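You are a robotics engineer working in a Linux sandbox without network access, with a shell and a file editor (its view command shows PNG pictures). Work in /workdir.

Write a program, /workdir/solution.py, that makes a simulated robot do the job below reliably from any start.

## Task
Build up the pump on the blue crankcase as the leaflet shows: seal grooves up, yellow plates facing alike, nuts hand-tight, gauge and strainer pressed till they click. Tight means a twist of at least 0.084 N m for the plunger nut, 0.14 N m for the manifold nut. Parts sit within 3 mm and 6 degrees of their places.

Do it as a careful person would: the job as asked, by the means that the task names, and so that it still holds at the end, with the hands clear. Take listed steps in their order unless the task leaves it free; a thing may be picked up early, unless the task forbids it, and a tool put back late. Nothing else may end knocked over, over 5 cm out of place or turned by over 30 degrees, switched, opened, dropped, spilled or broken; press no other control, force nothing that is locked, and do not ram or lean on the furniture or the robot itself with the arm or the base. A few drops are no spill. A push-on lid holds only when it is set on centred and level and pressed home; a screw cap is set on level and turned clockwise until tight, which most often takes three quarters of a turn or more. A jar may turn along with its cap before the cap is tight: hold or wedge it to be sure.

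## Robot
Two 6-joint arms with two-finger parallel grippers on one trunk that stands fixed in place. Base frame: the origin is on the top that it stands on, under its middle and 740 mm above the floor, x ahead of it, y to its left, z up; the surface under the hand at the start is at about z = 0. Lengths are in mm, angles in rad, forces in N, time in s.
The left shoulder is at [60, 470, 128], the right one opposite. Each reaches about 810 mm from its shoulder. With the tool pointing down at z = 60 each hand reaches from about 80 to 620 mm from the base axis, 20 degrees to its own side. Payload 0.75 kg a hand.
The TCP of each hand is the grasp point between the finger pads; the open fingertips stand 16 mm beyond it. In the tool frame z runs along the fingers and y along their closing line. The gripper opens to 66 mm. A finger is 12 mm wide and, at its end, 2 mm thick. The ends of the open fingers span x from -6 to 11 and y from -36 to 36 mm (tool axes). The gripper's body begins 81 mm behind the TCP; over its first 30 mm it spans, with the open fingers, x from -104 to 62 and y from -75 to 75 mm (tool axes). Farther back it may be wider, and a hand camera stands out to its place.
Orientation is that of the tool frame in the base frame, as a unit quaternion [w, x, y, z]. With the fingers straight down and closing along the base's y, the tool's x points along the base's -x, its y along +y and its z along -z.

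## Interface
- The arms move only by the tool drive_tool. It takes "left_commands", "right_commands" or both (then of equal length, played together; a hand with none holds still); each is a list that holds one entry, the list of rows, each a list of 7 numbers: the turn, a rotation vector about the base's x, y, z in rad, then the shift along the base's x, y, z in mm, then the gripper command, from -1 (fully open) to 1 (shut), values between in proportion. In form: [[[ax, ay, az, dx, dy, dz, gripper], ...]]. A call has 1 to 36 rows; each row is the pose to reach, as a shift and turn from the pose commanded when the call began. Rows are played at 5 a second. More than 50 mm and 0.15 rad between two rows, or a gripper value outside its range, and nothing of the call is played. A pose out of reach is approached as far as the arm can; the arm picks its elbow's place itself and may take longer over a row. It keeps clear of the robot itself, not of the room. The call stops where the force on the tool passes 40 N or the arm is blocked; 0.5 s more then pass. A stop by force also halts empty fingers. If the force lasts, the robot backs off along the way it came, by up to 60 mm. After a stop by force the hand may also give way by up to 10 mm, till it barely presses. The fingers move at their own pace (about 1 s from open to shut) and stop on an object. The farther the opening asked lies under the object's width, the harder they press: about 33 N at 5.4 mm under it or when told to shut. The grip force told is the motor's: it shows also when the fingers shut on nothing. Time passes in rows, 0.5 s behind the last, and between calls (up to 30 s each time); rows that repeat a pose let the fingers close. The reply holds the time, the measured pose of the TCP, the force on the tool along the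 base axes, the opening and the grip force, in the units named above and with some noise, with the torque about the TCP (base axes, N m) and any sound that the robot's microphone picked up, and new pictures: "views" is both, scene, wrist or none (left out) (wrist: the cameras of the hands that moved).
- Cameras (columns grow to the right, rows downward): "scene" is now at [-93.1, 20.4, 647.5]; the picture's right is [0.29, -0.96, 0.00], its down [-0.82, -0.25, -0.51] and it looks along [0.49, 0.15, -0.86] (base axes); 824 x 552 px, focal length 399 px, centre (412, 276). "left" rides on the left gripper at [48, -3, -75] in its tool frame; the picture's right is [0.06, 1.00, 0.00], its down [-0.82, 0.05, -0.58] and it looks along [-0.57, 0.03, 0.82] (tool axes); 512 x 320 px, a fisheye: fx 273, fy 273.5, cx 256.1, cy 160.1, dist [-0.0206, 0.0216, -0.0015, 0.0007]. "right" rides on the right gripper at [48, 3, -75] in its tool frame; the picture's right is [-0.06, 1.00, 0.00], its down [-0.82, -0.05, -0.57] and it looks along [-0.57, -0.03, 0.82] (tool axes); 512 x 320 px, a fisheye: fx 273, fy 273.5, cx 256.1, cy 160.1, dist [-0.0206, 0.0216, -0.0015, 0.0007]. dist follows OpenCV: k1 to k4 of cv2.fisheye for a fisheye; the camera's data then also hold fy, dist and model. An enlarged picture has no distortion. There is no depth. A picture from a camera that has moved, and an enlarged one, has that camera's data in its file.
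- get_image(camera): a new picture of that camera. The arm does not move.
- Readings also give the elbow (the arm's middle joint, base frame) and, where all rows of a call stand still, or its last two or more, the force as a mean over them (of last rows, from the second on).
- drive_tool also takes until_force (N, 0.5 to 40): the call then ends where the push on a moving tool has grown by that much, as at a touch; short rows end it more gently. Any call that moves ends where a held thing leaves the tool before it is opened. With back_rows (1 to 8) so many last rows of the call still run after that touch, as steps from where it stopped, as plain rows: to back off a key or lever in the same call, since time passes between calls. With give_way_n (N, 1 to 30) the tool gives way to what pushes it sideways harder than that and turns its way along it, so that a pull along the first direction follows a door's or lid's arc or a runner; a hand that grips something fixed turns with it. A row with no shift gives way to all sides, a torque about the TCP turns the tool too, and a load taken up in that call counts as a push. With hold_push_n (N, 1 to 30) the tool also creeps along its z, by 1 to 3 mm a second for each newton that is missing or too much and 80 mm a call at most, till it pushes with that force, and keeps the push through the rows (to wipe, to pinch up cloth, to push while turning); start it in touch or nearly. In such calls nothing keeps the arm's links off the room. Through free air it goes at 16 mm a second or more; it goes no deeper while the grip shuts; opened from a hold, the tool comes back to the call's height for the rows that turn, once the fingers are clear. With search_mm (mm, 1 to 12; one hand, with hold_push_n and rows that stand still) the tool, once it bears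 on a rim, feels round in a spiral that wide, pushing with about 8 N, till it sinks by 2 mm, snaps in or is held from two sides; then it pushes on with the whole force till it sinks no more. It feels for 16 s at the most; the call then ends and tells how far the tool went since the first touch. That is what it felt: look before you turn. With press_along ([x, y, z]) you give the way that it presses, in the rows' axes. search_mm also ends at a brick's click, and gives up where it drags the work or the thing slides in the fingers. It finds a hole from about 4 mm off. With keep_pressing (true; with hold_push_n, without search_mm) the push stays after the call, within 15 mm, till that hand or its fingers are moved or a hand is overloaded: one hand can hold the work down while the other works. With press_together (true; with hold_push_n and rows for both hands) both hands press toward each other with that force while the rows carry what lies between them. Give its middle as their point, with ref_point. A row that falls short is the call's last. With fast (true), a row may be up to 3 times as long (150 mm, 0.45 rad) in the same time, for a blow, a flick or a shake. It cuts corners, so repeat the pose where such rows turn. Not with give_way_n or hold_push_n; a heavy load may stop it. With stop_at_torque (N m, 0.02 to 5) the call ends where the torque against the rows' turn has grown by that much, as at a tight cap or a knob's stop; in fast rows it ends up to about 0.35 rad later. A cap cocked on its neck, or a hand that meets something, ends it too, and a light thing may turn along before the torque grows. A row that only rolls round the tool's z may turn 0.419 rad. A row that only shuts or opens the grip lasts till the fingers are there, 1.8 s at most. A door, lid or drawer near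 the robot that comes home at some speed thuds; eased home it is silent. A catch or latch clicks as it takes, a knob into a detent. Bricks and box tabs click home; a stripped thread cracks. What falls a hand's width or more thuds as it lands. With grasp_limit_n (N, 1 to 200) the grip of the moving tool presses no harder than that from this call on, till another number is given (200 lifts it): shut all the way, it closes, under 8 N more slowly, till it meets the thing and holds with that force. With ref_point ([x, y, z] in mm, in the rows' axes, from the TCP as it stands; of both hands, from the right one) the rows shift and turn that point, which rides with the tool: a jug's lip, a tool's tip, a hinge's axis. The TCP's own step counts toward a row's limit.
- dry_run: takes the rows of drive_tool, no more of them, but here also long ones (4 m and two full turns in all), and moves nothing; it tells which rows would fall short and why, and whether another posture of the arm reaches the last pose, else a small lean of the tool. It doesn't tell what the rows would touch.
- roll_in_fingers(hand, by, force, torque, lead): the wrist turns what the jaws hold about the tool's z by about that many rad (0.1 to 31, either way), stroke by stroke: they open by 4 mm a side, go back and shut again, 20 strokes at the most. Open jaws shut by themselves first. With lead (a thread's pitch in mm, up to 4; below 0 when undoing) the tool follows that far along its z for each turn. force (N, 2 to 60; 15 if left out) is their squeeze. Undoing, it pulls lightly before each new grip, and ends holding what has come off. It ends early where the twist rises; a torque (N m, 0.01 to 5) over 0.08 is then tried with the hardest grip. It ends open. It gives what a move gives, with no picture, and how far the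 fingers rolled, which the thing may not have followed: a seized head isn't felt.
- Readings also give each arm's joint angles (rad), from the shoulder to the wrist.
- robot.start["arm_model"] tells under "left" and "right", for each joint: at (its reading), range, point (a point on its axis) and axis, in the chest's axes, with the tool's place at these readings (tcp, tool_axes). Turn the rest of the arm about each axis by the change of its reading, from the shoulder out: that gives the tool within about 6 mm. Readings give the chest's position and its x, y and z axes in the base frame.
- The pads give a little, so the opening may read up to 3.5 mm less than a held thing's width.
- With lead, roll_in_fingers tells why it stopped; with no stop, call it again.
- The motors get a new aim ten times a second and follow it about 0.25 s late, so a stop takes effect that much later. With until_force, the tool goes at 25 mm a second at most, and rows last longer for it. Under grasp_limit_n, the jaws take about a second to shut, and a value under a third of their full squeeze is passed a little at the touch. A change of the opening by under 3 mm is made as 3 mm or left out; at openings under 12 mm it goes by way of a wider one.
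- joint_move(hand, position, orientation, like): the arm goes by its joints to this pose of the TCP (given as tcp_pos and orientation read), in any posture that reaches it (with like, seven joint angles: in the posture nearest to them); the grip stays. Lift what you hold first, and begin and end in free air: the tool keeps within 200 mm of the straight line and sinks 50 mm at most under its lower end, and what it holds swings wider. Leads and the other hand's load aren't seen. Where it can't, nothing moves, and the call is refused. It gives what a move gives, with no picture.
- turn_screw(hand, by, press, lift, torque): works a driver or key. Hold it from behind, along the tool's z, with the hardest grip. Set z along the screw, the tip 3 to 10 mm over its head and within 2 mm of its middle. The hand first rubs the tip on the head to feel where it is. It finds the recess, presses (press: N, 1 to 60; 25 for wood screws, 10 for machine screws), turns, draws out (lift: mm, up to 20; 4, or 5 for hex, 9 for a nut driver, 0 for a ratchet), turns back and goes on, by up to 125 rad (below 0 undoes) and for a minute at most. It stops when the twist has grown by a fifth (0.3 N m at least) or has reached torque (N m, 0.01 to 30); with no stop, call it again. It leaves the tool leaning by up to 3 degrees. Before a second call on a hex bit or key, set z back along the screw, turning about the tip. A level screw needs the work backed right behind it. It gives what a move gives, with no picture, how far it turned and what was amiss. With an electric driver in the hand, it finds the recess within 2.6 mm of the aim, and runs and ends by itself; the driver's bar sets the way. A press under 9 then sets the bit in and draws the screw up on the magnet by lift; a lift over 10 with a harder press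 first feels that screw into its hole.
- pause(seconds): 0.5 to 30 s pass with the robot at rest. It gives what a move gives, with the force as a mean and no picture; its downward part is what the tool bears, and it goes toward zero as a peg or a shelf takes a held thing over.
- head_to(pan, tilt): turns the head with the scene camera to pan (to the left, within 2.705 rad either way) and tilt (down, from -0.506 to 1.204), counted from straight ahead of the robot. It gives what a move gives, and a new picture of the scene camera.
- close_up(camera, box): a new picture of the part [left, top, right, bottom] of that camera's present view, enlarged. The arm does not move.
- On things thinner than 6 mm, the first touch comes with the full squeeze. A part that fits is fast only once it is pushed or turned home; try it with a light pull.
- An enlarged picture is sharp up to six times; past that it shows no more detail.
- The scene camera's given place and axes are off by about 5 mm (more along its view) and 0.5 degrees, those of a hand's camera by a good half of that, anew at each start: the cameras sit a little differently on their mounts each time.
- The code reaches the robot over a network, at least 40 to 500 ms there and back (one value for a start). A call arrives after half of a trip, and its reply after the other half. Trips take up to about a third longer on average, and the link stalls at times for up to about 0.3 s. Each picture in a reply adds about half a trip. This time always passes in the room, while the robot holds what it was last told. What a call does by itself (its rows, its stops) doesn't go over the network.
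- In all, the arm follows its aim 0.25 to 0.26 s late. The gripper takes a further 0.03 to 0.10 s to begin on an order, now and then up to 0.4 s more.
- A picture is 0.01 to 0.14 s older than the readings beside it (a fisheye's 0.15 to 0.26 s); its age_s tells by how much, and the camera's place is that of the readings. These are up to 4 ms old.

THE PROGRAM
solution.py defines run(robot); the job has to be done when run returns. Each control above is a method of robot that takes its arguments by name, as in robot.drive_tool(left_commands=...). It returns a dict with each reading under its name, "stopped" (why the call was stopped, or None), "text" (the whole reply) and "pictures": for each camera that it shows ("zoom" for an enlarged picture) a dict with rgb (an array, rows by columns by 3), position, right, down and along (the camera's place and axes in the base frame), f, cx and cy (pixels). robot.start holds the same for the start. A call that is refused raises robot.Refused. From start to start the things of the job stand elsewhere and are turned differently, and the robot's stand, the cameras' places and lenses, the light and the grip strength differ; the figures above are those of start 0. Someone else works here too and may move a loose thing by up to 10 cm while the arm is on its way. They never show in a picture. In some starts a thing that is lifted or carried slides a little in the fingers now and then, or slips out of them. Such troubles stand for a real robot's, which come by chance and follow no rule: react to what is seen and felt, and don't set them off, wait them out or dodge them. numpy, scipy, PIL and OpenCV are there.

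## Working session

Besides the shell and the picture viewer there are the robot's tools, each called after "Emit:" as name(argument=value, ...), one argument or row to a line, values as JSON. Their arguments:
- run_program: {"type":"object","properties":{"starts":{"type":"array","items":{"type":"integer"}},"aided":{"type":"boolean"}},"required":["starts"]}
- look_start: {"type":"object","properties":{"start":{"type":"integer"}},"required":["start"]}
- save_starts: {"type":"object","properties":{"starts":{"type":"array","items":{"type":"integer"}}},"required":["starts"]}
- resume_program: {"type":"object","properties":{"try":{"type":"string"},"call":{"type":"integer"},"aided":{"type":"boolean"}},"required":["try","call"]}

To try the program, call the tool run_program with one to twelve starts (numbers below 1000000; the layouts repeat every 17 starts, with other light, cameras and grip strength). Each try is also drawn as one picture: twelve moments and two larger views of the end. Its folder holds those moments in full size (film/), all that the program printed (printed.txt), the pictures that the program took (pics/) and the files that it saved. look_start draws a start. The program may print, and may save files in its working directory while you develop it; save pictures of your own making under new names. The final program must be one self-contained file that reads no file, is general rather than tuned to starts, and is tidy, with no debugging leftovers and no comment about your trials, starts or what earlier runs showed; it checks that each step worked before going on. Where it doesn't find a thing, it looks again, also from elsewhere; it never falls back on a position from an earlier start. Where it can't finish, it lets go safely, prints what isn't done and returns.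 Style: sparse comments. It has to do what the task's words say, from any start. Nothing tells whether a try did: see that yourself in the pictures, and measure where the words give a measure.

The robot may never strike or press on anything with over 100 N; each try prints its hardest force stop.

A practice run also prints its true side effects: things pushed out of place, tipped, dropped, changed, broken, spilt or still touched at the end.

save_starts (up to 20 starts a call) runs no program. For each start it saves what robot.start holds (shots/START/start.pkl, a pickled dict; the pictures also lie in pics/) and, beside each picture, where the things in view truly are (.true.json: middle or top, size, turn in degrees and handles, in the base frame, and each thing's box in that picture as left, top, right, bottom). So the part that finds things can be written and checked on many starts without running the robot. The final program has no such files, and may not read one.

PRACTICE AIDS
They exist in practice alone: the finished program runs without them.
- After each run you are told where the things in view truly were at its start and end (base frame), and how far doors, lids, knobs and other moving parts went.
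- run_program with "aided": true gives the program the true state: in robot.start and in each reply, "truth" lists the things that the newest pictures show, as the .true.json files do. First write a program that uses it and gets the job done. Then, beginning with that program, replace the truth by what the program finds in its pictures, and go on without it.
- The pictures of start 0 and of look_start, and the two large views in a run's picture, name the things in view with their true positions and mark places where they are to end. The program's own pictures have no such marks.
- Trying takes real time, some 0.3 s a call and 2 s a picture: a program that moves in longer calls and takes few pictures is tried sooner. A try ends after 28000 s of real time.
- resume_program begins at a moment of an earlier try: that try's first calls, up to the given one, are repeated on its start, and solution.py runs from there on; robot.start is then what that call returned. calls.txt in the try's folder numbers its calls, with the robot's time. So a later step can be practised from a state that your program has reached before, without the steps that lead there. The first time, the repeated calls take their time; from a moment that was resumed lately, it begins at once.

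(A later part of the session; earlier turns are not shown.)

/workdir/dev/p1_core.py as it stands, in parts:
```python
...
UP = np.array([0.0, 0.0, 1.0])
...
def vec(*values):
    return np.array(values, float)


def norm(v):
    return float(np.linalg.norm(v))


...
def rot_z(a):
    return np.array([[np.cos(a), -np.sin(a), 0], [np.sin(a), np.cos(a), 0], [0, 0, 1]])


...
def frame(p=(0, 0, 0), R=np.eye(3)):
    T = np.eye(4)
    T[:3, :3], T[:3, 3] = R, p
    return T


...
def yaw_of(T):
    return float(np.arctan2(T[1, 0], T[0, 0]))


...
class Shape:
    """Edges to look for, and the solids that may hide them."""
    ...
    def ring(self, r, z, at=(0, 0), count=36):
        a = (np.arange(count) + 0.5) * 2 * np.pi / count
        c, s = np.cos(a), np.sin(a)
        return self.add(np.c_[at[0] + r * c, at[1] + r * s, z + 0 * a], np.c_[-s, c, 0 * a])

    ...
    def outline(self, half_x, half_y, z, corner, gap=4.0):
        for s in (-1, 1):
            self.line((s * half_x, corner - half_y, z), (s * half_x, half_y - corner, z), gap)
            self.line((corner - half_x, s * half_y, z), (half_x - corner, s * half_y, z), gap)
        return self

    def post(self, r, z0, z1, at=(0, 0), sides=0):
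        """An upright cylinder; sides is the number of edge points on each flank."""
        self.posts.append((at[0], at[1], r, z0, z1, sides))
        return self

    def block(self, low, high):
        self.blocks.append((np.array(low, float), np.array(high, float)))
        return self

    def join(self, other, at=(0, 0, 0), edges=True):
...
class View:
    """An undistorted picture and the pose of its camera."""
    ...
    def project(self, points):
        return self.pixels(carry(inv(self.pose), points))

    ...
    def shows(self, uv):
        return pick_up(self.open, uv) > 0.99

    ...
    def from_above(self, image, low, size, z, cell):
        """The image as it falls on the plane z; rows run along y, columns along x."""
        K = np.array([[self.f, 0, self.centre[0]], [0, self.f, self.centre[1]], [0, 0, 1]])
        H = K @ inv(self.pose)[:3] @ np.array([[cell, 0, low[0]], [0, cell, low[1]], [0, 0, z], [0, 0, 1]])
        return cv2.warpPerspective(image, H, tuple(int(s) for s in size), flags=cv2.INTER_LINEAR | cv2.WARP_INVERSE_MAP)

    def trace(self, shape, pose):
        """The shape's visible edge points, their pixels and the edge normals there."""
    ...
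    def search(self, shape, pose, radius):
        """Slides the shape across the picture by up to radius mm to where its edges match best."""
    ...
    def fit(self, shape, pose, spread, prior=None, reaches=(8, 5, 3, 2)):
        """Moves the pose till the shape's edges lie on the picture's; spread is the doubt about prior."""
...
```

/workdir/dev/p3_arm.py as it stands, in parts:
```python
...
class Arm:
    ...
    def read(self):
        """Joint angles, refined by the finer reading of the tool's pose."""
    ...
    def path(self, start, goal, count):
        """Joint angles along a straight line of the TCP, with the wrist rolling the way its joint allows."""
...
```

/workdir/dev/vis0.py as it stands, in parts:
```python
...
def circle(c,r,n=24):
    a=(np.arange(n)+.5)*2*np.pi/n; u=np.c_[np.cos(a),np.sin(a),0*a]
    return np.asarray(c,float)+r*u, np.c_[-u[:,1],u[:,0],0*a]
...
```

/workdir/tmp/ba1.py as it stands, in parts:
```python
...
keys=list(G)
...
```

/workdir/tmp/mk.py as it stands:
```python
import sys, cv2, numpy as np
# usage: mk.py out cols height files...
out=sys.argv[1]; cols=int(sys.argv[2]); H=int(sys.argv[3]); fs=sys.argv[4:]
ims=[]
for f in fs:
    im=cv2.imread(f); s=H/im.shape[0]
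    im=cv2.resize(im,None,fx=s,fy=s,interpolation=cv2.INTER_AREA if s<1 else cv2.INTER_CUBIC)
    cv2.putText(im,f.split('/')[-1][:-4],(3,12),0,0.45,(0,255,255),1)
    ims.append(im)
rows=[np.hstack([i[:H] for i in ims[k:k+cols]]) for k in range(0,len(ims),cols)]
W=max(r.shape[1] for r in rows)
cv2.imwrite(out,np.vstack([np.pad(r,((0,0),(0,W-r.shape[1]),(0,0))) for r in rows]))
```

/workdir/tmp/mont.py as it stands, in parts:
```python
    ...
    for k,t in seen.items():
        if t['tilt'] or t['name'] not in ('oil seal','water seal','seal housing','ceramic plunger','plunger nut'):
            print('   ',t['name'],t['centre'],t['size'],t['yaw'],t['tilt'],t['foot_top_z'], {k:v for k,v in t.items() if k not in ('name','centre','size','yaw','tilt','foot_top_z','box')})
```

View /workdir/tmp/o.png

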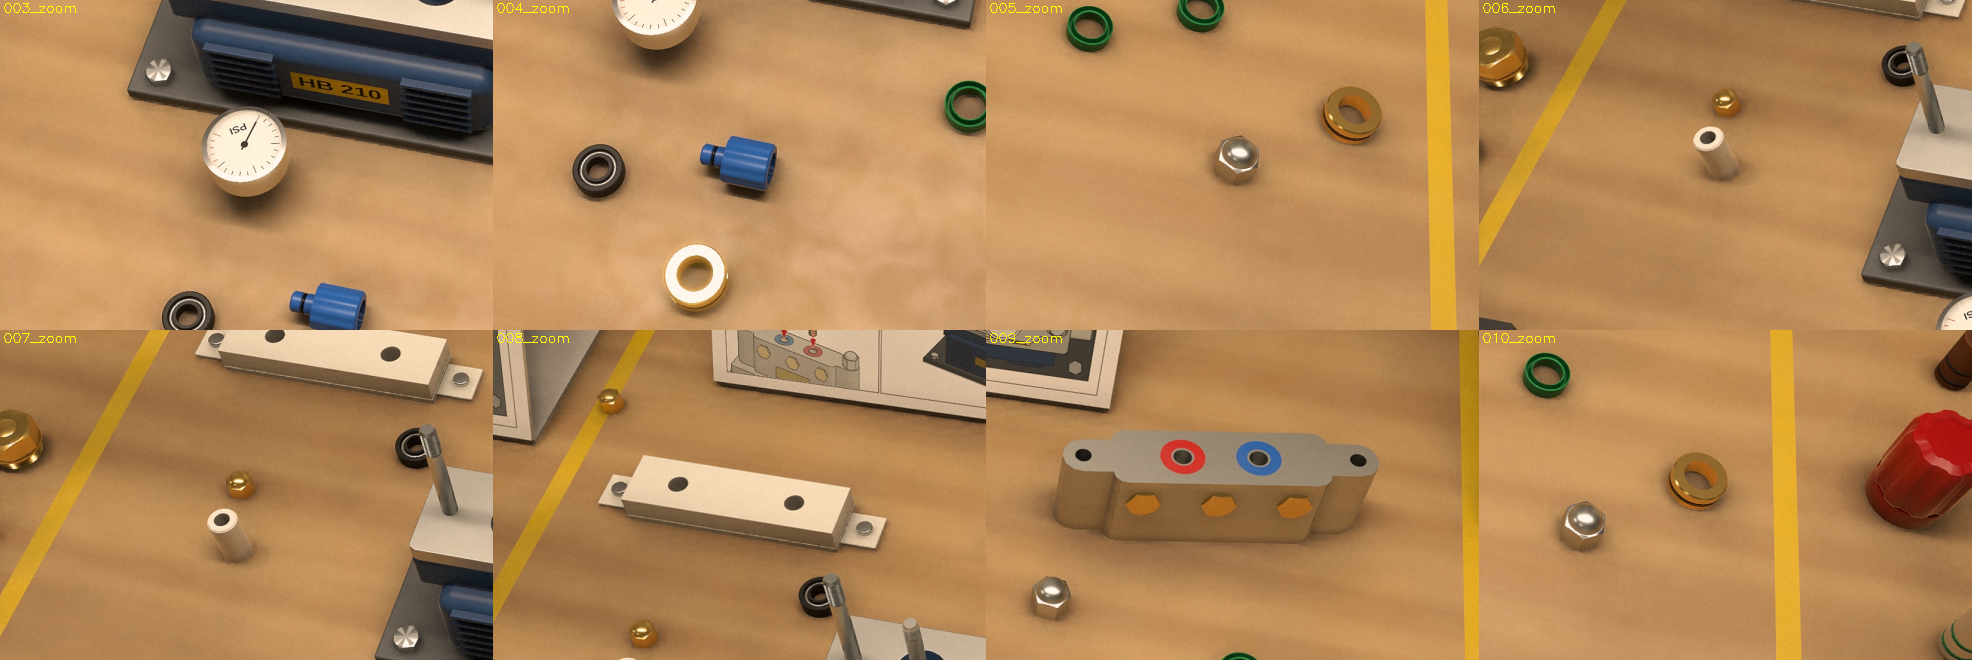

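View /workdir/tmp/o2.png

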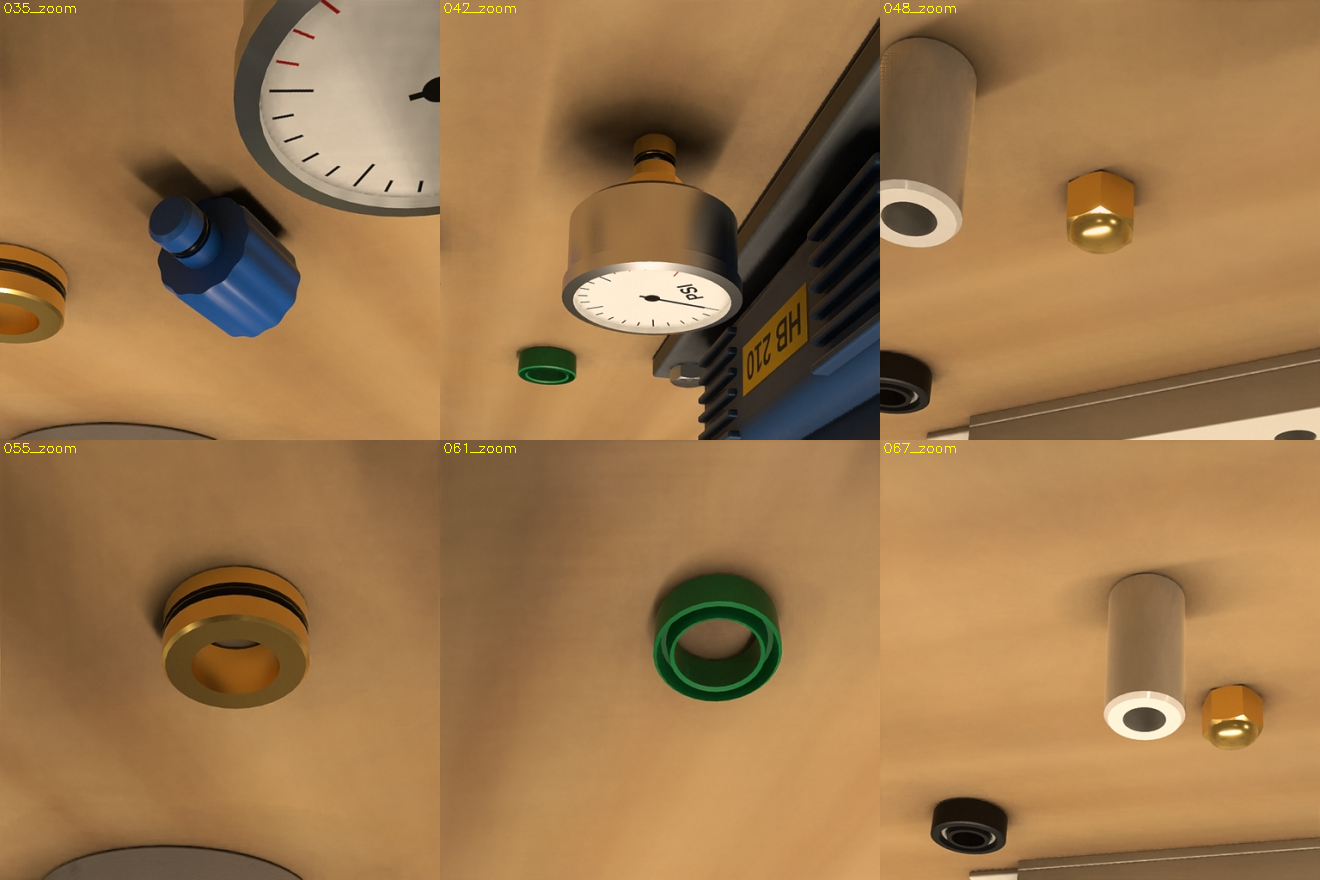

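```bash
cd /workdir && cat tmp/ba1.py dev/vis0.py && python -c "
import pickle
d=pickle.load(open('shots/3/start.pkl','rb'))
print(d.keys()); print({k:(v if k!='rgb' else v.shape) for k,v in d['pictures']['scene'].items()}); print({k:(v if k!='rgb' else v.shape) for k,v in d['pictures']['right'].items()}); print(d['text'])
"
```

```text
exec(open('dev/lib0.py').read()); exec(open('dev/vis0.py').read())
p=loadpic('runs/002_start0/pics/010_zoom')
print([back(p,uv,80) for uv in [(160,205),(612,325),(645,207),(198,97)]])
G=dict(zt=80,px=50,py=185,rb=12.5,zr=118,rr=3.3,zs=144,rs=3.5,ys=76,bx=98,by=226,zb=6)
def model(G,eye):
    cs=rect([0,0,G['zt']],G['px'],G['py'],6,24)+rect([0,0,G['zb']],G['bx'],G['by'],4,16)
    for y in (-42,0,42): cs+=[circle([0,y,G['zt']],G['rb'],24),circle([0,y,G['zr']],G['rr'],12)]
    for y in (-1,1): cs+=[circle([0,y*G['ys'],G['zs']],G['rs'],12)]
    return join(cs)
def vis(G,P,eye):
    h=hidden_box(P,eye,[-G['px']/2+.5,-G['py']/2+.5,0],[G['px']/2-.5,G['py']/2-.5,G['zt']-.5])|hidden_box(P,eye,[-42,-85,0],[42,85,58])|hidden_box(P,eye,[-10,-115,25],[10,0,50])
    for y in (-42,0,42): h|=hidden_cyl(P,eye,[0,y],5,0,G['zr']-.5)
    for y in (-1,1): h|=hidden_cyl(P,eye,[0,y*G['ys']],5,0,G['zs']-.5)
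    return ~h
L=pickle.load(open('runs/005_start0/log.pkl','rb'))[:36]
C=np.array([280.5,160.5,0]); poses=[]
def fit(pic,c,R,G,rs):
    for rng in rs:
        P,T=model(G,c); v=vis(G,P,c); uv,n=normals(pic,(P-c)@R,T@R); off,w=peaks(pic,uv,n,rng); w=w*v
        dark=sample(cv2.GaussianBlur(pic['rgb'].max(2),(0,0),3),uv[None])[0]<45; w*=~dark
        tg=(uv*n).sum(1)+off
        f=lambda x: w*((pj(pic,(P-c-x[:3])@(rm(x[3:]/100)@R))*n).sum(1)-tg)
        s=least_squares(f,np.zeros(6),loss='cauchy',f_scale=max(.4,rng/5)); c=c+s.x[:3]; R=rm(s.x[3:]/100)@R
    return c,R,n,tg,w*(np.abs(s.fun)<1.5),np.sqrt(np.median(s.fun[w>.3]**2))
ims=[]
for l in L:
    pic=l['pic']; c,R=cam_of(pic); c=c-C
    P,T=model(G,c); v=vis(G,P,c)&(P[:,2]>50); uv,n=normals(pic,(P-c)@R,T@R); d,sc=shift_search(pic,uv[v],n[v],70)
    X=(np.array([0,0,80])-c)@R; c=c-R@np.r_[d*X[2]/pic['f'],0]
    c,R,n,tg,w,e=fit(pic,c,R,G,[12,8,6,4,3]); poses.append([c,R,n,tg,w]); print(d,'%.2f %.2f'%(sc,e),int((w>.3).sum()),end=' | ')
keys=list(G)
for it in range(4):
    def f(x):
        g=dict(zip(keys,x[:len(keys)])); g['zt']=80; P,_=model(g,None); out=[]
        for l,(c,R,n,tg,w),y in zip(L,poses,x[len(keys):].reshape(-1,6)):
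            out.append(w*((pj(l['pic'],(P-c-y[:3])@(rm(y[3:]/100)@R))*n).sum(1)-tg))
        return np.concatenate(out)
    N=len(poses[0][3]); from scipy.sparse import lil_matrix
    S=lil_matrix((N*len(L),len(keys)+6*len(L))); S[:,:len(keys)]=1
    for i in range(len(L)): S[i*N:(i+1)*N,len(keys)+6*i:len(keys)+6*i+6]=1
    s=least_squares(f,np.r_[[G[k] for k in keys],np.zeros(6*len(L))],jac_sparsity=S,loss='cauchy',f_scale=.5,max_nfev=20)
    G=dict(zip(keys,s.x)); G['zt']=80; print('\n',{k:round(float(v),2) for k,v in G.items()})
    for i,(l,y) in enumerate(zip(L,s.x[len(keys):].reshape(-1,6))):
        c,R=poses[i][:2]; c,R,n,tg,w,e=fit(l['pic'],c+y[:3],rm(y[3:]/100)@R,G,[8,5,3] if it<2 else [3,2]); poses[i]=[c,R,n,tg,w]
for l,(c,R,n,tg,w) in zip(L,poses):
    c0,R0=cam_of(l['pic']); print(l['q'],c+C-c0,np.degrees(rv(R@R0.T)),np.degrees(R0.T@rv(R@R0.T)),int((w>.3).sum()))
    P,_=model(G,c); ims.append(draw(l['pic'],pj(l['pic'],(P-c)@R),w))
pickle.dump((G,poses),open('tmp/ba1.pkl','wb'))
cv2.imwrite('tmp/o.png',np.vstack([np.hstack(ims[:3]),np.hstack(ims[3:6])]))
import cv2
from scipy.optimize import least_squares
def circle(c,r,n=24):
    a=(np.arange(n)+.5)*2*np.pi/n; u=np.c_[np.cos(a),np.sin(a),0*a]
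    return np.asarray(c,float)+r*u, np.c_[-u[:,1],u[:,0],0*a]
def line(a,b,n):
    a,b=np.asarray(a,float),np.asarray(b,float); t=(np.arange(n)[:,None]+.5)/n
    return a+(b-a)*t, np.tile((b-a)/np.linalg.norm(b-a),(n,1))
def rect(c,lx,ly,r,n=16):
    x,y,z=c; a,b=lx/2,ly/2; m=max(4,int(n*ly/lx)); k=max(4,int(n*lx/ly)) if lx<ly else n
    nx,ny=(n,m) if lx>ly else (max(4,int(n*lx/ly)),n)
    return [line([x-a+r,y-b,z],[x+a-r,y-b,z],nx),line([x+a,y-b+r,z],[x+a,y+b-r,z],ny),line([x+a-r,y+b,z],[x-a+r,y+b,z],nx),line([x-a,y+b-r,z],[x-a,y-b+r,z],ny)]
def join(cs): return np.vstack([c[0] for c in cs]),np.vstack([c[1] for c in cs])
def sample(img,uv): return cv2.remap(img,uv[...,0].astype(np.float32),uv[...,1].astype(np.float32),cv2.INTER_LINEAR,borderMode=cv2.BORDER_REPLICATE)
def pj(pic,X): return pic['f']*X[...,:2]/X[...,2:]+[pic['cx']-.5,pic['cy']-.5]
def normals(pic,X,T):
    uv=pj(pic,X); d=pj(pic,X+.01*T)-uv; d/=np.linalg.norm(d,axis=1,keepdims=True)+1e-12
    return uv,np.c_[-d[:,1],d[:,0]]
def hidden_cyl(P,eye,c,r,z0,z1):
    d=eye-P; o=P[:,:2]-c; a=(d[:,:2]**2).sum(1)+1e-9; b=(o*d[:,:2]).sum(1); D=b*b-a*((o**2).sum(1)-r*r); s=np.sqrt(np.maximum(D,0))
    ta,tb=(z0-P[:,2])/d[:,2],(z1-P[:,2])/d[:,2]
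    lo=np.maximum.reduce([(-b-s)/a,np.minimum(ta,tb),0*a+.004]); hi=np.minimum.reduce([(-b+s)/a,np.maximum(ta,tb),0*a+1])
    return (D>0)&(hi>lo)
def hidden_box(P,eye,lo,hi):
    d=eye-P+1e-9; a,b=(np.array(lo)-P)/d,(np.array(hi)-P)/d
    return np.minimum(np.maximum(a,b).min(1),1)>np.maximum(np.minimum(a,b).max(1),.004)
def feat(pic):
    if 'im' not in pic: pic['im']=cv2.GaussianBlur(np.sqrt(pic['rgb'].astype(np.float32)/255),(0,0),.7)
    return pic['im']
def peaks(pic,uv,n,rng):
    s=np.arange(-rng-1,rng+1.01,.5); t=np.c_[n[:,1],-n[:,0]]; im=feat(pic)
    pr=sum(sample(im,uv[:,None]+s[None,:,None]*n[:,None]+k*t[:,None]) for k in (-1.5,0,1.5))/3
    g=np.linalg.norm(pr[:,2:]-pr[:,:-2],axis=2); s=s[1:-1]
    pk=(g[:,1:-1]>g[:,2:])&(g[:,1:-1]>=g[:,:-2])
    sc=np.where(pk,np.minimum(g[:,1:-1],.12)*np.exp(-.5*(s[1:-1]/(rng*.8))**2),0); i=sc.argmax(1)+1; k=np.arange(len(i))
    a,b,c=g[k,i-1],g[k,i],g[k,i+1]; off=s[i]+.25*(a-c)/np.minimum(a-2*b+c,-1e-6)
    H,W=im.shape[:2]; ok=(sc.max(1)>0)&(b>.02)&(uv[:,0]>3)&(uv[:,0]<W-3)&(uv[:,1]>3)&(uv[:,1]<H-3)
    return off,np.where(ok,np.minimum(b/.08,1),0)
def shift_search(pic,uv,n,rad,k=2):
    im=feat(pic); im=cv2.resize(im,None,fx=1/k,fy=1/k,interpolation=cv2.INTER_AREA); im=cv2.GaussianBlur(im,(0,0),.8)
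    gx,gy=cv2.Sobel(im,-1,1,0)/8,cv2.Sobel(im,-1,0,1)/8; a,b,c=(gx*gx).sum(2),(gx*gy).sum(2),(gy*gy).sum(2); m=a+c+.02**2
    C,S=cv2.GaussianBlur((a-c)/m,(0,0),1),cv2.GaussianBlur(2*b/m,(0,0),1); r=int(rad/k); pad=2*r+2
    C,S=np.pad(C,pad),np.pad(S,pad); acc=np.zeros((2*r+1,2*r+1),np.float32)
    for (u,v),(x,y) in zip(np.round((uv+.5)/k-.5).astype(int)+pad-r,n):
        if 0<=u<C.shape[1]-2*r-1 and 0<=v<C.shape[0]-2*r-1: acc+=(x*x-y*y)*C[v:v+2*r+1,u:u+2*r+1]+2*x*y*S[v:v+2*r+1,u:u+2*r+1]
    j,i=np.unravel_index(acc.argmax(),acc.shape); return np.array([i-r,j-r])*k,acc.max()/len(uv)
def draw(pic,uv,w=None,k=1):
    im=cv2.resize(pic['rgb'][:,:,::-1],None,fx=k,fy=k,interpolation=cv2.INTER_CUBIC)
    for i,p in enumerate(uv):
        if np.abs(p).max()<5000: cv2.circle(im,(int((p[0]+.5)*k*16-8),int((p[1]+.5)*k*16-8)),14,(0,255,0) if w is None or w[i]>.3 else (0,0,255),-1,cv2.LINE_AA,4)
    return im
dict_keys(['stopped', 'text', 'time', 'left_tcp_pos', 'left_orientation', 'left_wrist_force', 'left_wrist_torque', 'left_gripper_width', 'left_gripper_force', 'left_joint angles', 'left_elbow', 'right_tcp_pos', 'right_orientation', 'right_wrist_force', 'right_wrist_torque', 'right_gripper_width', 'right_gripper_force', 'right_joint angles', 'right_elbow', 'chest position', 'chest axes', 'head pan, tilt', 'pictures', 'arm_model'])
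{'position': array([-85.8,   4.1, 654.9]), 'right': array([ 0.0552, -0.9985,  0.    ]), 'down': array([-0.8163, -0.0451, -0.5759]), 'along': array([ 0.575 ,  0.0318, -0.8175]), 'f': 320.2, 'cx': 412.0, 'cy': 276.0, 'age_s': 0.116, 'rgb': (552, 824, 3)}
{'position': array([232.8, -67.7, 350.8]), 'right': array([ 0.0508,  0.9985, -0.0195]), 'down': array([ 0.8241, -0.0309,  0.5655]), 'along': array([ 0.5641, -0.0449, -0.8245]), 'f': 273.0, 'cx': 256.1, 'cy': 160.1, 'fy': 273.5, 'dist': array([-0.0206,  0.0216, -0.0015,  0.0007]), 'model': 'fisheye', 'age_s': 0.219, 'rgb': (320, 512, 3)}
time: 0.0
left_tcp_pos: [298.4, 190.6, 315.9]
left_orientation: [-0.007, 0.002, 1.0, 0.008]
left_wrist_force: [0.4, -0.3, 0.0]
left_wrist_torque: [0.02, 0.03, 0.02]
left_gripper_width: 65.9
left_gripper_force: 0.1
left_joint angles: [0.864, 0.093, 0.0, 1.159, 0.002, 1.911, 0.86]
left_elbow: [116.2, 404.0, 421.1]
right_tcp_pos: [278.8, -71.4, 274.8]
right_orientation: [-0.006, -0.005, 1.0, -0.01]
right_wrist_force: [1.6, -0.1, -0.1]
right_wrist_torque: [0.03, -0.04, 0.01]
right_gripper_width: 65.9
right_gripper_force: 0.0
right_joint angles: [1.068, 0.412, 0.0, 0.834, 0.002, 1.916, 1.058]
right_elbow: [144.2, -317.1, 378.9]
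chest position: [0.0, -0.0, 128.1]
chest axes: [[1.0, 0.0004, 0.0], [-0.0004, 1.0, 0.0], [0.0, 0.0, 1.0]]
head pan, tilt: [0.054, 0.956]
```

```bash
cd /workdir && python tmp/mk.py tmp/o.png 4 330 shots/{1,2,3,4,5,6,7,8,9,10,11,12,13,14,15,16}/pics/000_scene.png
```

```text
(no output)
```

View /workdir/tmp/o.png

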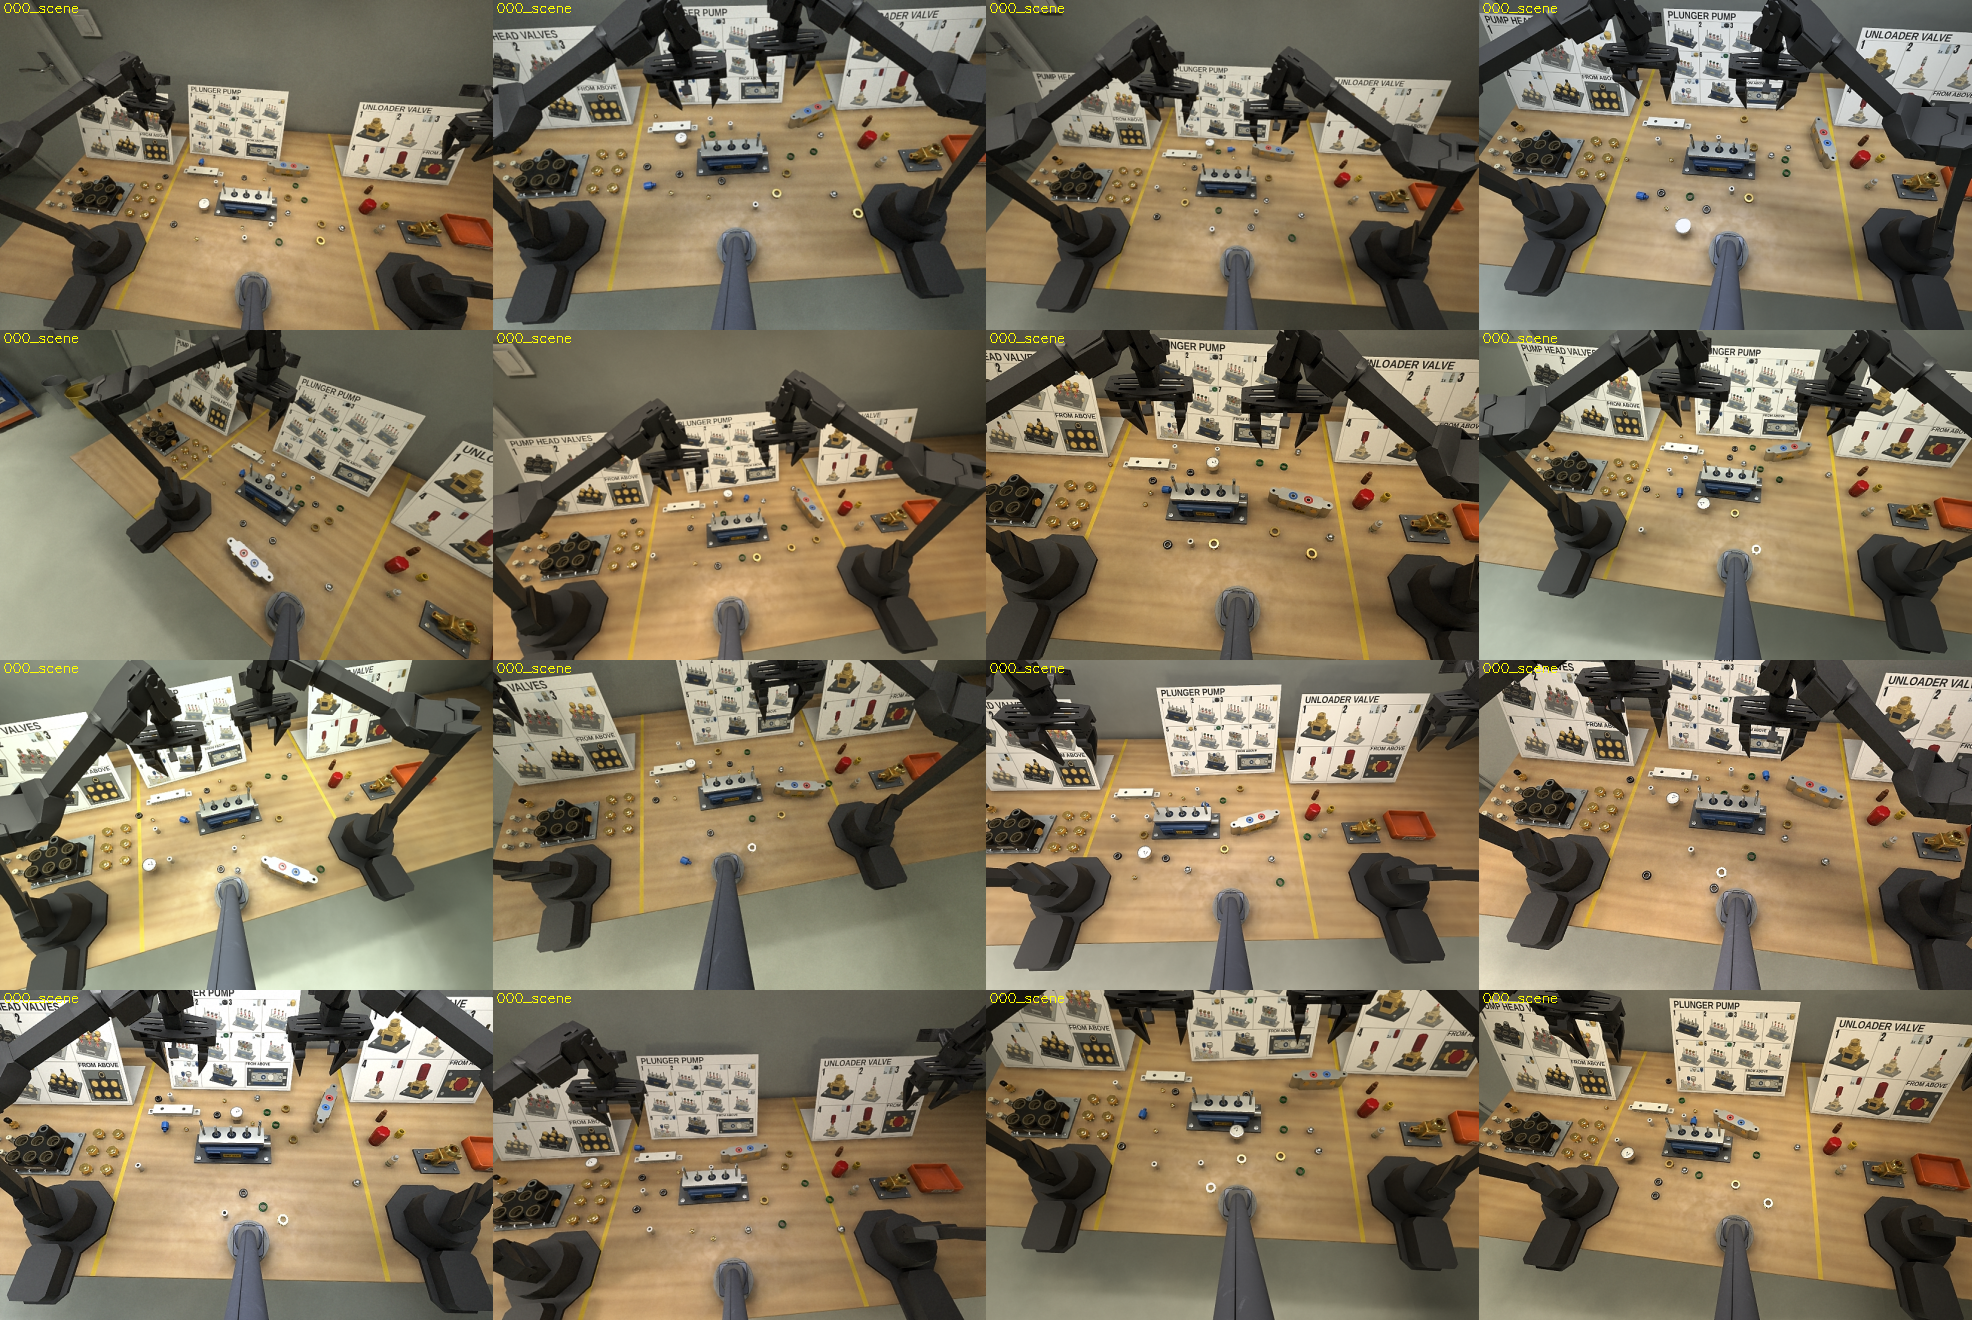

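```bash
cd /workdir && python -c "
import pickle
G,poses=pickle.load(open('tmp/ba1.pkl','rb')); print({k:round(float(v),2) for k,v in G.items()})
"
cat > dev/p2_parts.py <<'EOF'


# ---------------------------------------------------------------- the pump

DECK, ROD_TOP, STUD_TOP = 80.0, 119.0, 143.0
RODS, STUDS = (-42.0, 0.0, 42.0), (-76.0, 76.0)


def crankcase_shape():
    """The bare crankcase: y along the row of rods, the yellow plate toward -x."""
    shape = Shape().outline(25.7, 92.3, DECK, 6).outline(49, 113, 7, 4, gap=6)
    shape.block((-25.5, -92, 0), (25.5, 92, DECK)).block((-42, -85, 0), (42, 85, 58)).block((-10, -115, 25), (10, 0, 50))
    for y in RODS:
        shape.ring(12.5, DECK, (0, y), 24).ring(3, ROD_TOP, (0, y), 10).post(4, DECK - 8, ROD_TOP - 1, (0, y), 8)
    for y in STUDS:
        shape.ring(3, STUD_TOP, (0, y), 10).post(4, DECK, STUD_TOP - 1, (0, y), 12)
    return shape


def blueness(image):
    return image[..., 2] - np.maximum(image[..., 0], image[..., 1] - 0.02)
EOF
cat > dev/build.py <<'EOF'
import sys,re
# usage: build.py [final] [extra files...]
args=sys.argv[1:]; final='final' in args; extra=[a for a in args if a!='final']
parts=['dev/p1_core.py','dev/p2_parts.py','dev/p3_arm.py']
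import os
for f in ('dev/p4_bench.py','dev/p5_job.py'):
    if os.path.exists(f): parts.append(f)
src=''.join(open(f).read() for f in parts+extra)
if final: src=''.join(l for l in src.splitlines(True) if not l.rstrip().endswith('#DBG'))
compile(src,'solution.py','exec')
open('solution.py','w').write(src); print(len(src.splitlines()),'lines')
EOF
cat > dev/off.py <<'EOF'
# offline helpers: exec this to get the solution's namespace
import os,pickle,json,glob,sys,time
for _f in ('p1_core','p2_parts','p3_arm','p4_bench','p5_job'):
    if os.path.exists(f'/workdir/dev/{_f}.py'): exec(compile(open(f'/workdir/dev/{_f}.py').read(),_f,'exec'))
np.set_printoptions(precision=2,suppress=True,linewidth=200)
def draw(view,items,k=1,text=None):
    im=cv2.resize(view.rgb[:,:,::-1],None,fx=k,fy=k,interpolation=cv2.INTER_CUBIC)
    for shape,pose,col in items:
        _,uv,_=view.trace(shape,pose)
        if not len(uv): continue
        for p,s in zip(uv,view.shows(uv)):
            if np.abs(p).max()<5000: cv2.circle(im,(int((p[0]+.5)*k*16-8),int((p[1]+.5)*k*16-8)),12,col if s else (128,128,128),-1,cv2.LINE_AA,4)
    if text: cv2.putText(im,text,(3,14),0,.5,(0,255,255),1)
    return im
def sheet(ims,cols,H=None,out='/workdir/tmp/o.png'):
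    H=H or ims[0].shape[0]
    ims=[cv2.resize(i,(int(i.shape[1]*H/i.shape[0]),H),interpolation=cv2.INTER_AREA) for i in ims]
    rows=[np.hstack(ims[k:k+cols]) for k in range(0,len(ims),cols)]; W=max(r.shape[1] for r in rows)
    cv2.imwrite(out,np.vstack([np.pad(r,((0,0),(0,W-r.shape[1]),(0,0))) for r in rows]))
def loadpic(f):
    p=json.load(open(f+'.json')); p['rgb']=cv2.imread(f+'.png')[:,:,::-1].copy(); return p
EOF
cat > tmp/c1.py <<'EOF'
exec(open('dev/off.py').read())
ims=[]
for s in range(17):
    v=View(pickle.load(open(f'shots/{s}/start.pkl','rb'))['pictures']['scene'])
    top=v.from_above(blueness(v.image),(60,-400),(125,200),40,4)
    blue=(top>0.02).astype(np.float32)
    b=cv2.blur(blue,(12,40)); r,c=np.unravel_index(b.argmax(),b.shape)
    p=vec(60+4*c+35,-400+4*r,0); sh=crankcase_shape(); t=time.time()
    fits=[v.fit(sh,v.search(sh,frame(p,rot_z(y)),50),(8,8,2,.005,.005,.1),reaches=(3,2,2)) for y in np.arange(-1.5,1.6,.15)]
    f=max(fits,key=lambda f:f.count)
    print(s,b.max().round(2),p,f.pose[:3,3],round(yaw_of(f.pose),3),round(f.share,2),sorted(round(x.share,2) for x in fits)[-5:],round(time.time()-t,2))
    im=draw(v,[(sh,f.pose,(0,255,0))],2); u,w=(v.project(f.pose[:3,3]+UP*50)*2).astype(int); ims.append(im[w-130:w+130,u-190:u+190])
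sheet(ims,5)
EOF
python tmp/c1.py
```

```text
{'zt': 80.0, 'px': 51.09, 'py': 184.94, 'rb': 12.55, 'zr': 118.77, 'rr': 2.93, 'zs': 143.41, 'rs': 2.95, 'ys': 76.12, 'bx': 98.37, 'by': 226.23, 'zb': 6.75}
0 0.63 [287. 164.   0.] [282.37 161.26  -3.23] -0.004 0.92 [0.49, 0.5, 0.55, 0.6, 0.92] 1.93
1 0.71 [279.  52.   0.] [272.74  48.05  -2.26] -0.001 0.89 [0.48, 0.49, 0.59, 0.75, 0.89] 1.85
2 0.88 [287.   0.   0.] [280.47  -1.8   -1.2 ] 0.005 0.86 [0.43, 0.47, 0.61, 0.68, 0.86] 1.6
3 0.75 [279.  48.   0.] [274.44  45.84  -3.34] 0.004 0.84 [0.42, 0.47, 0.71, 0.74, 0.84] 1.75
4 0.89 [295.  44.   0.] [289.73  54.15  -3.24] -0.005 0.9 [0.46, 0.48, 0.59, 0.78, 0.9] 1.5
5 0.81 [279. 248.   0.] [273.79 245.74  -2.75] -0.004 0.85 [0.47, 0.51, 0.57, 0.59, 0.85] 1.73
6 0.76 [283. -52.   0.] [277.65 -51.65  -0.95] -0.007 0.83 [0.45, 0.47, 0.58, 0.65, 0.83] 1.48
7 0.7 [271. 104.   0.] [264.86 101.14   0.34] 0.011 0.92 [0.48, 0.52, 0.59, 0.66, 0.92] 1.52
8 0.83 [283.  44.   0.] [276.99  42.03  -3.87] -0.004 0.9 [0.46, 0.5, 0.7, 0.8, 0.9] 1.5
9 0.83 [287. -48.   0.] [279.35 -49.96   1.25] -0.002 0.83 [0.52, 0.53, 0.63, 0.64, 0.83] 1.6
10 0.79 [275. -40.   0.] [267.82 -41.18  -3.52] -0.001 0.85 [0.51, 0.52, 0.59, 0.66, 0.85] 1.69
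11 0.83 [283. 152.   0.] [276.76 152.58   0.32] 0.004 0.9 [0.5, 0.51, 0.59, 0.66, 0.9] 2.11
12 0.84 [283.  44.   0.] [275.68  40.79  -2.28] 0.004 0.9 [0.48, 0.49, 0.62, 0.7, 0.9] 1.5
13 0.86 [279.  48.   0.] [271.04  49.07   2.16] 0.008 0.91 [0.49, 0.53, 0.59, 0.64, 0.91] 1.58
14 0.81 [275.  56.   0.] [268.5   53.52  -0.19] -0.006 0.88 [0.49, 0.5, 0.6, 0.65, 0.88] 1.55
15 0.7 [275.  48.   0.] [270.66  47.42  -2.54] 0.012 0.89 [0.42, 0.48, 0.58, 0.58, 0.89] 1.62
16 0.76 [279. 144.   0.] [271.58 142.49  -0.05] 0.002 0.93 [0.55, 0.57, 0.62, 0.67, 0.93] 1.8
```

```bash
cd /workdir && cat > tmp/c2.py <<'EOF'
exec(open('dev/off.py').read())
C=[(282,161),(273,48),(280,-2),(274,46),(290,54),(274,246),(278,-52),(265,101),(277,42),(279,-50),(268,-41),(277,153),(276,41),(271,49),(269,54),(271,47),(272,142)]
im=np.full((700,1100,3),255,np.uint8)
col={'oil seal':(0,0,0),'ceramic plunger':(160,160,160),'seal housing':(0,160,220),'water seal':(0,160,0),'pump manifold':(255,0,0),'plunger nut':(0,0,255)}
for s in range(17):
    T=json.load(open(f'shots/{s}/pics/000_scene.true.json'))['things']
    P=np.array([t['centre'] for t in T]); D=np.linalg.norm(P[:,None,:2]-P[None,:,:2],axis=2)+1000*np.eye(len(P))
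    print(s,len(T),'mind',D.min().round(),'tilt',max(t['tilt'] for t in T),[ (t['name'],t['centre'][:2],t['yaw']) for t in T if t['name']=='pump manifold' or t['name'] not in col], 'yr',P[:,1].min(),P[:,1].max(),'xr',P[:,0].min(),P[:,0].max())
    for t in T:
        x,y=t['centre'][0],t['centre'][1]-C[s][1]
        cv2.circle(im,(int(550-y),int(600-x)),5,col.get(t['name'],(255,0,255)),-1)
    cv2.circle(im,(int(550+C[s][1]),600),52,(200,200,200),1)
cv2.rectangle(im,(550-113,600-275-49),(550+113,600-275+49),(255,0,0),1)
for y in range(-500,501,100): cv2.putText(im,str(y),(540-y,690),0,.4,(0,0,0))
for x in range(0,600,100): cv2.putText(im,str(x),(5,604-x),0,.4,(0,0,0))
cv2.imwrite('tmp/o.png',im)
EOF
python tmp/c2.py
```

```text
0 16 mind 41.0 tilt 0 [('pump manifold', [453.0, -75.0], 100.0)] yr -183.0 466.0 xr 74.0 484.0
1 16 mind 43.0 tilt 0 [('pump manifold', [456.0, -106.0], -91.0)] yr -222.0 410.0 xr 133.0 456.0
2 16 mind 51.0 tilt 0 [('pump manifold', [432.0, -282.0], -67.0)] yr -347.0 273.0 xr 78.0 475.0
3 16 mind 50.0 tilt 0 [('pump manifold', [434.0, -134.0], 79.0)] yr -178.0 309.0 xr 91.0 444.0
4 16 mind 50.0 tilt 0 [('pump manifold', [370.0, -282.0], 10.0)] yr -282.0 354.0 xr 108.0 510.0
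5 16 mind 49.0 tilt 0 [('pump manifold', [50.0, 157.0], 85.0)] yr 20.0 550.0 xr 50.0 469.0
6 16 mind 50.0 tilt 0 [('pump manifold', [336.0, -345.0], 14.0)] yr -345.0 350.0 xr 155.0 575.0
7 16 mind 41.0 tilt 0 [('pump manifold', [291.0, -159.0], -105.0)] yr -184.0 433.0 xr 149.0 480.0
8 16 mind 46.0 tilt 0 [('pump manifold', [441.0, -150.0], -72.0)] yr -150.0 358.0 xr 64.0 483.0
9 16 mind 55.0 tilt 0 [('pump manifold', [21.0, -182.0], 52.0)] yr -314.0 270.0 xr 3.0 447.0
10 16 mind 51.0 tilt 0 [('pump manifold', [239.0, -295.0], -102.0)] yr -425.0 220.0 xr 60.0 523.0
11 16 mind 48.0 tilt 0 [('pump manifold', [274.0, -86.0], -72.0)] yr -263.0 403.0 xr 73.0 438.0
12 16 mind 46.0 tilt 0 [('pump manifold', [379.0, -208.0], 68.0)] yr -208.0 395.0 xr 52.0 494.0
13 16 mind 47.0 tilt 0 [('pump manifold', [420.0, -245.0], -24.0)] yr -245.0 318.0 xr 61.0 470.0
14 16 mind 56.0 tilt 0 [('pump manifold', [403.0, -64.0], 98.0)] yr -329.0 299.0 xr 113.0 404.0
15 16 mind 43.0 tilt 0 [('pump manifold', [413.0, -246.0], 94.0)] yr -246.0 408.0 xr 46.0 413.0
16 16 mind 45.0 tilt 0 [('pump manifold', [363.0, 31.0], 67.0)] yr -90.0 524.0 xr 88.0 565.0
```

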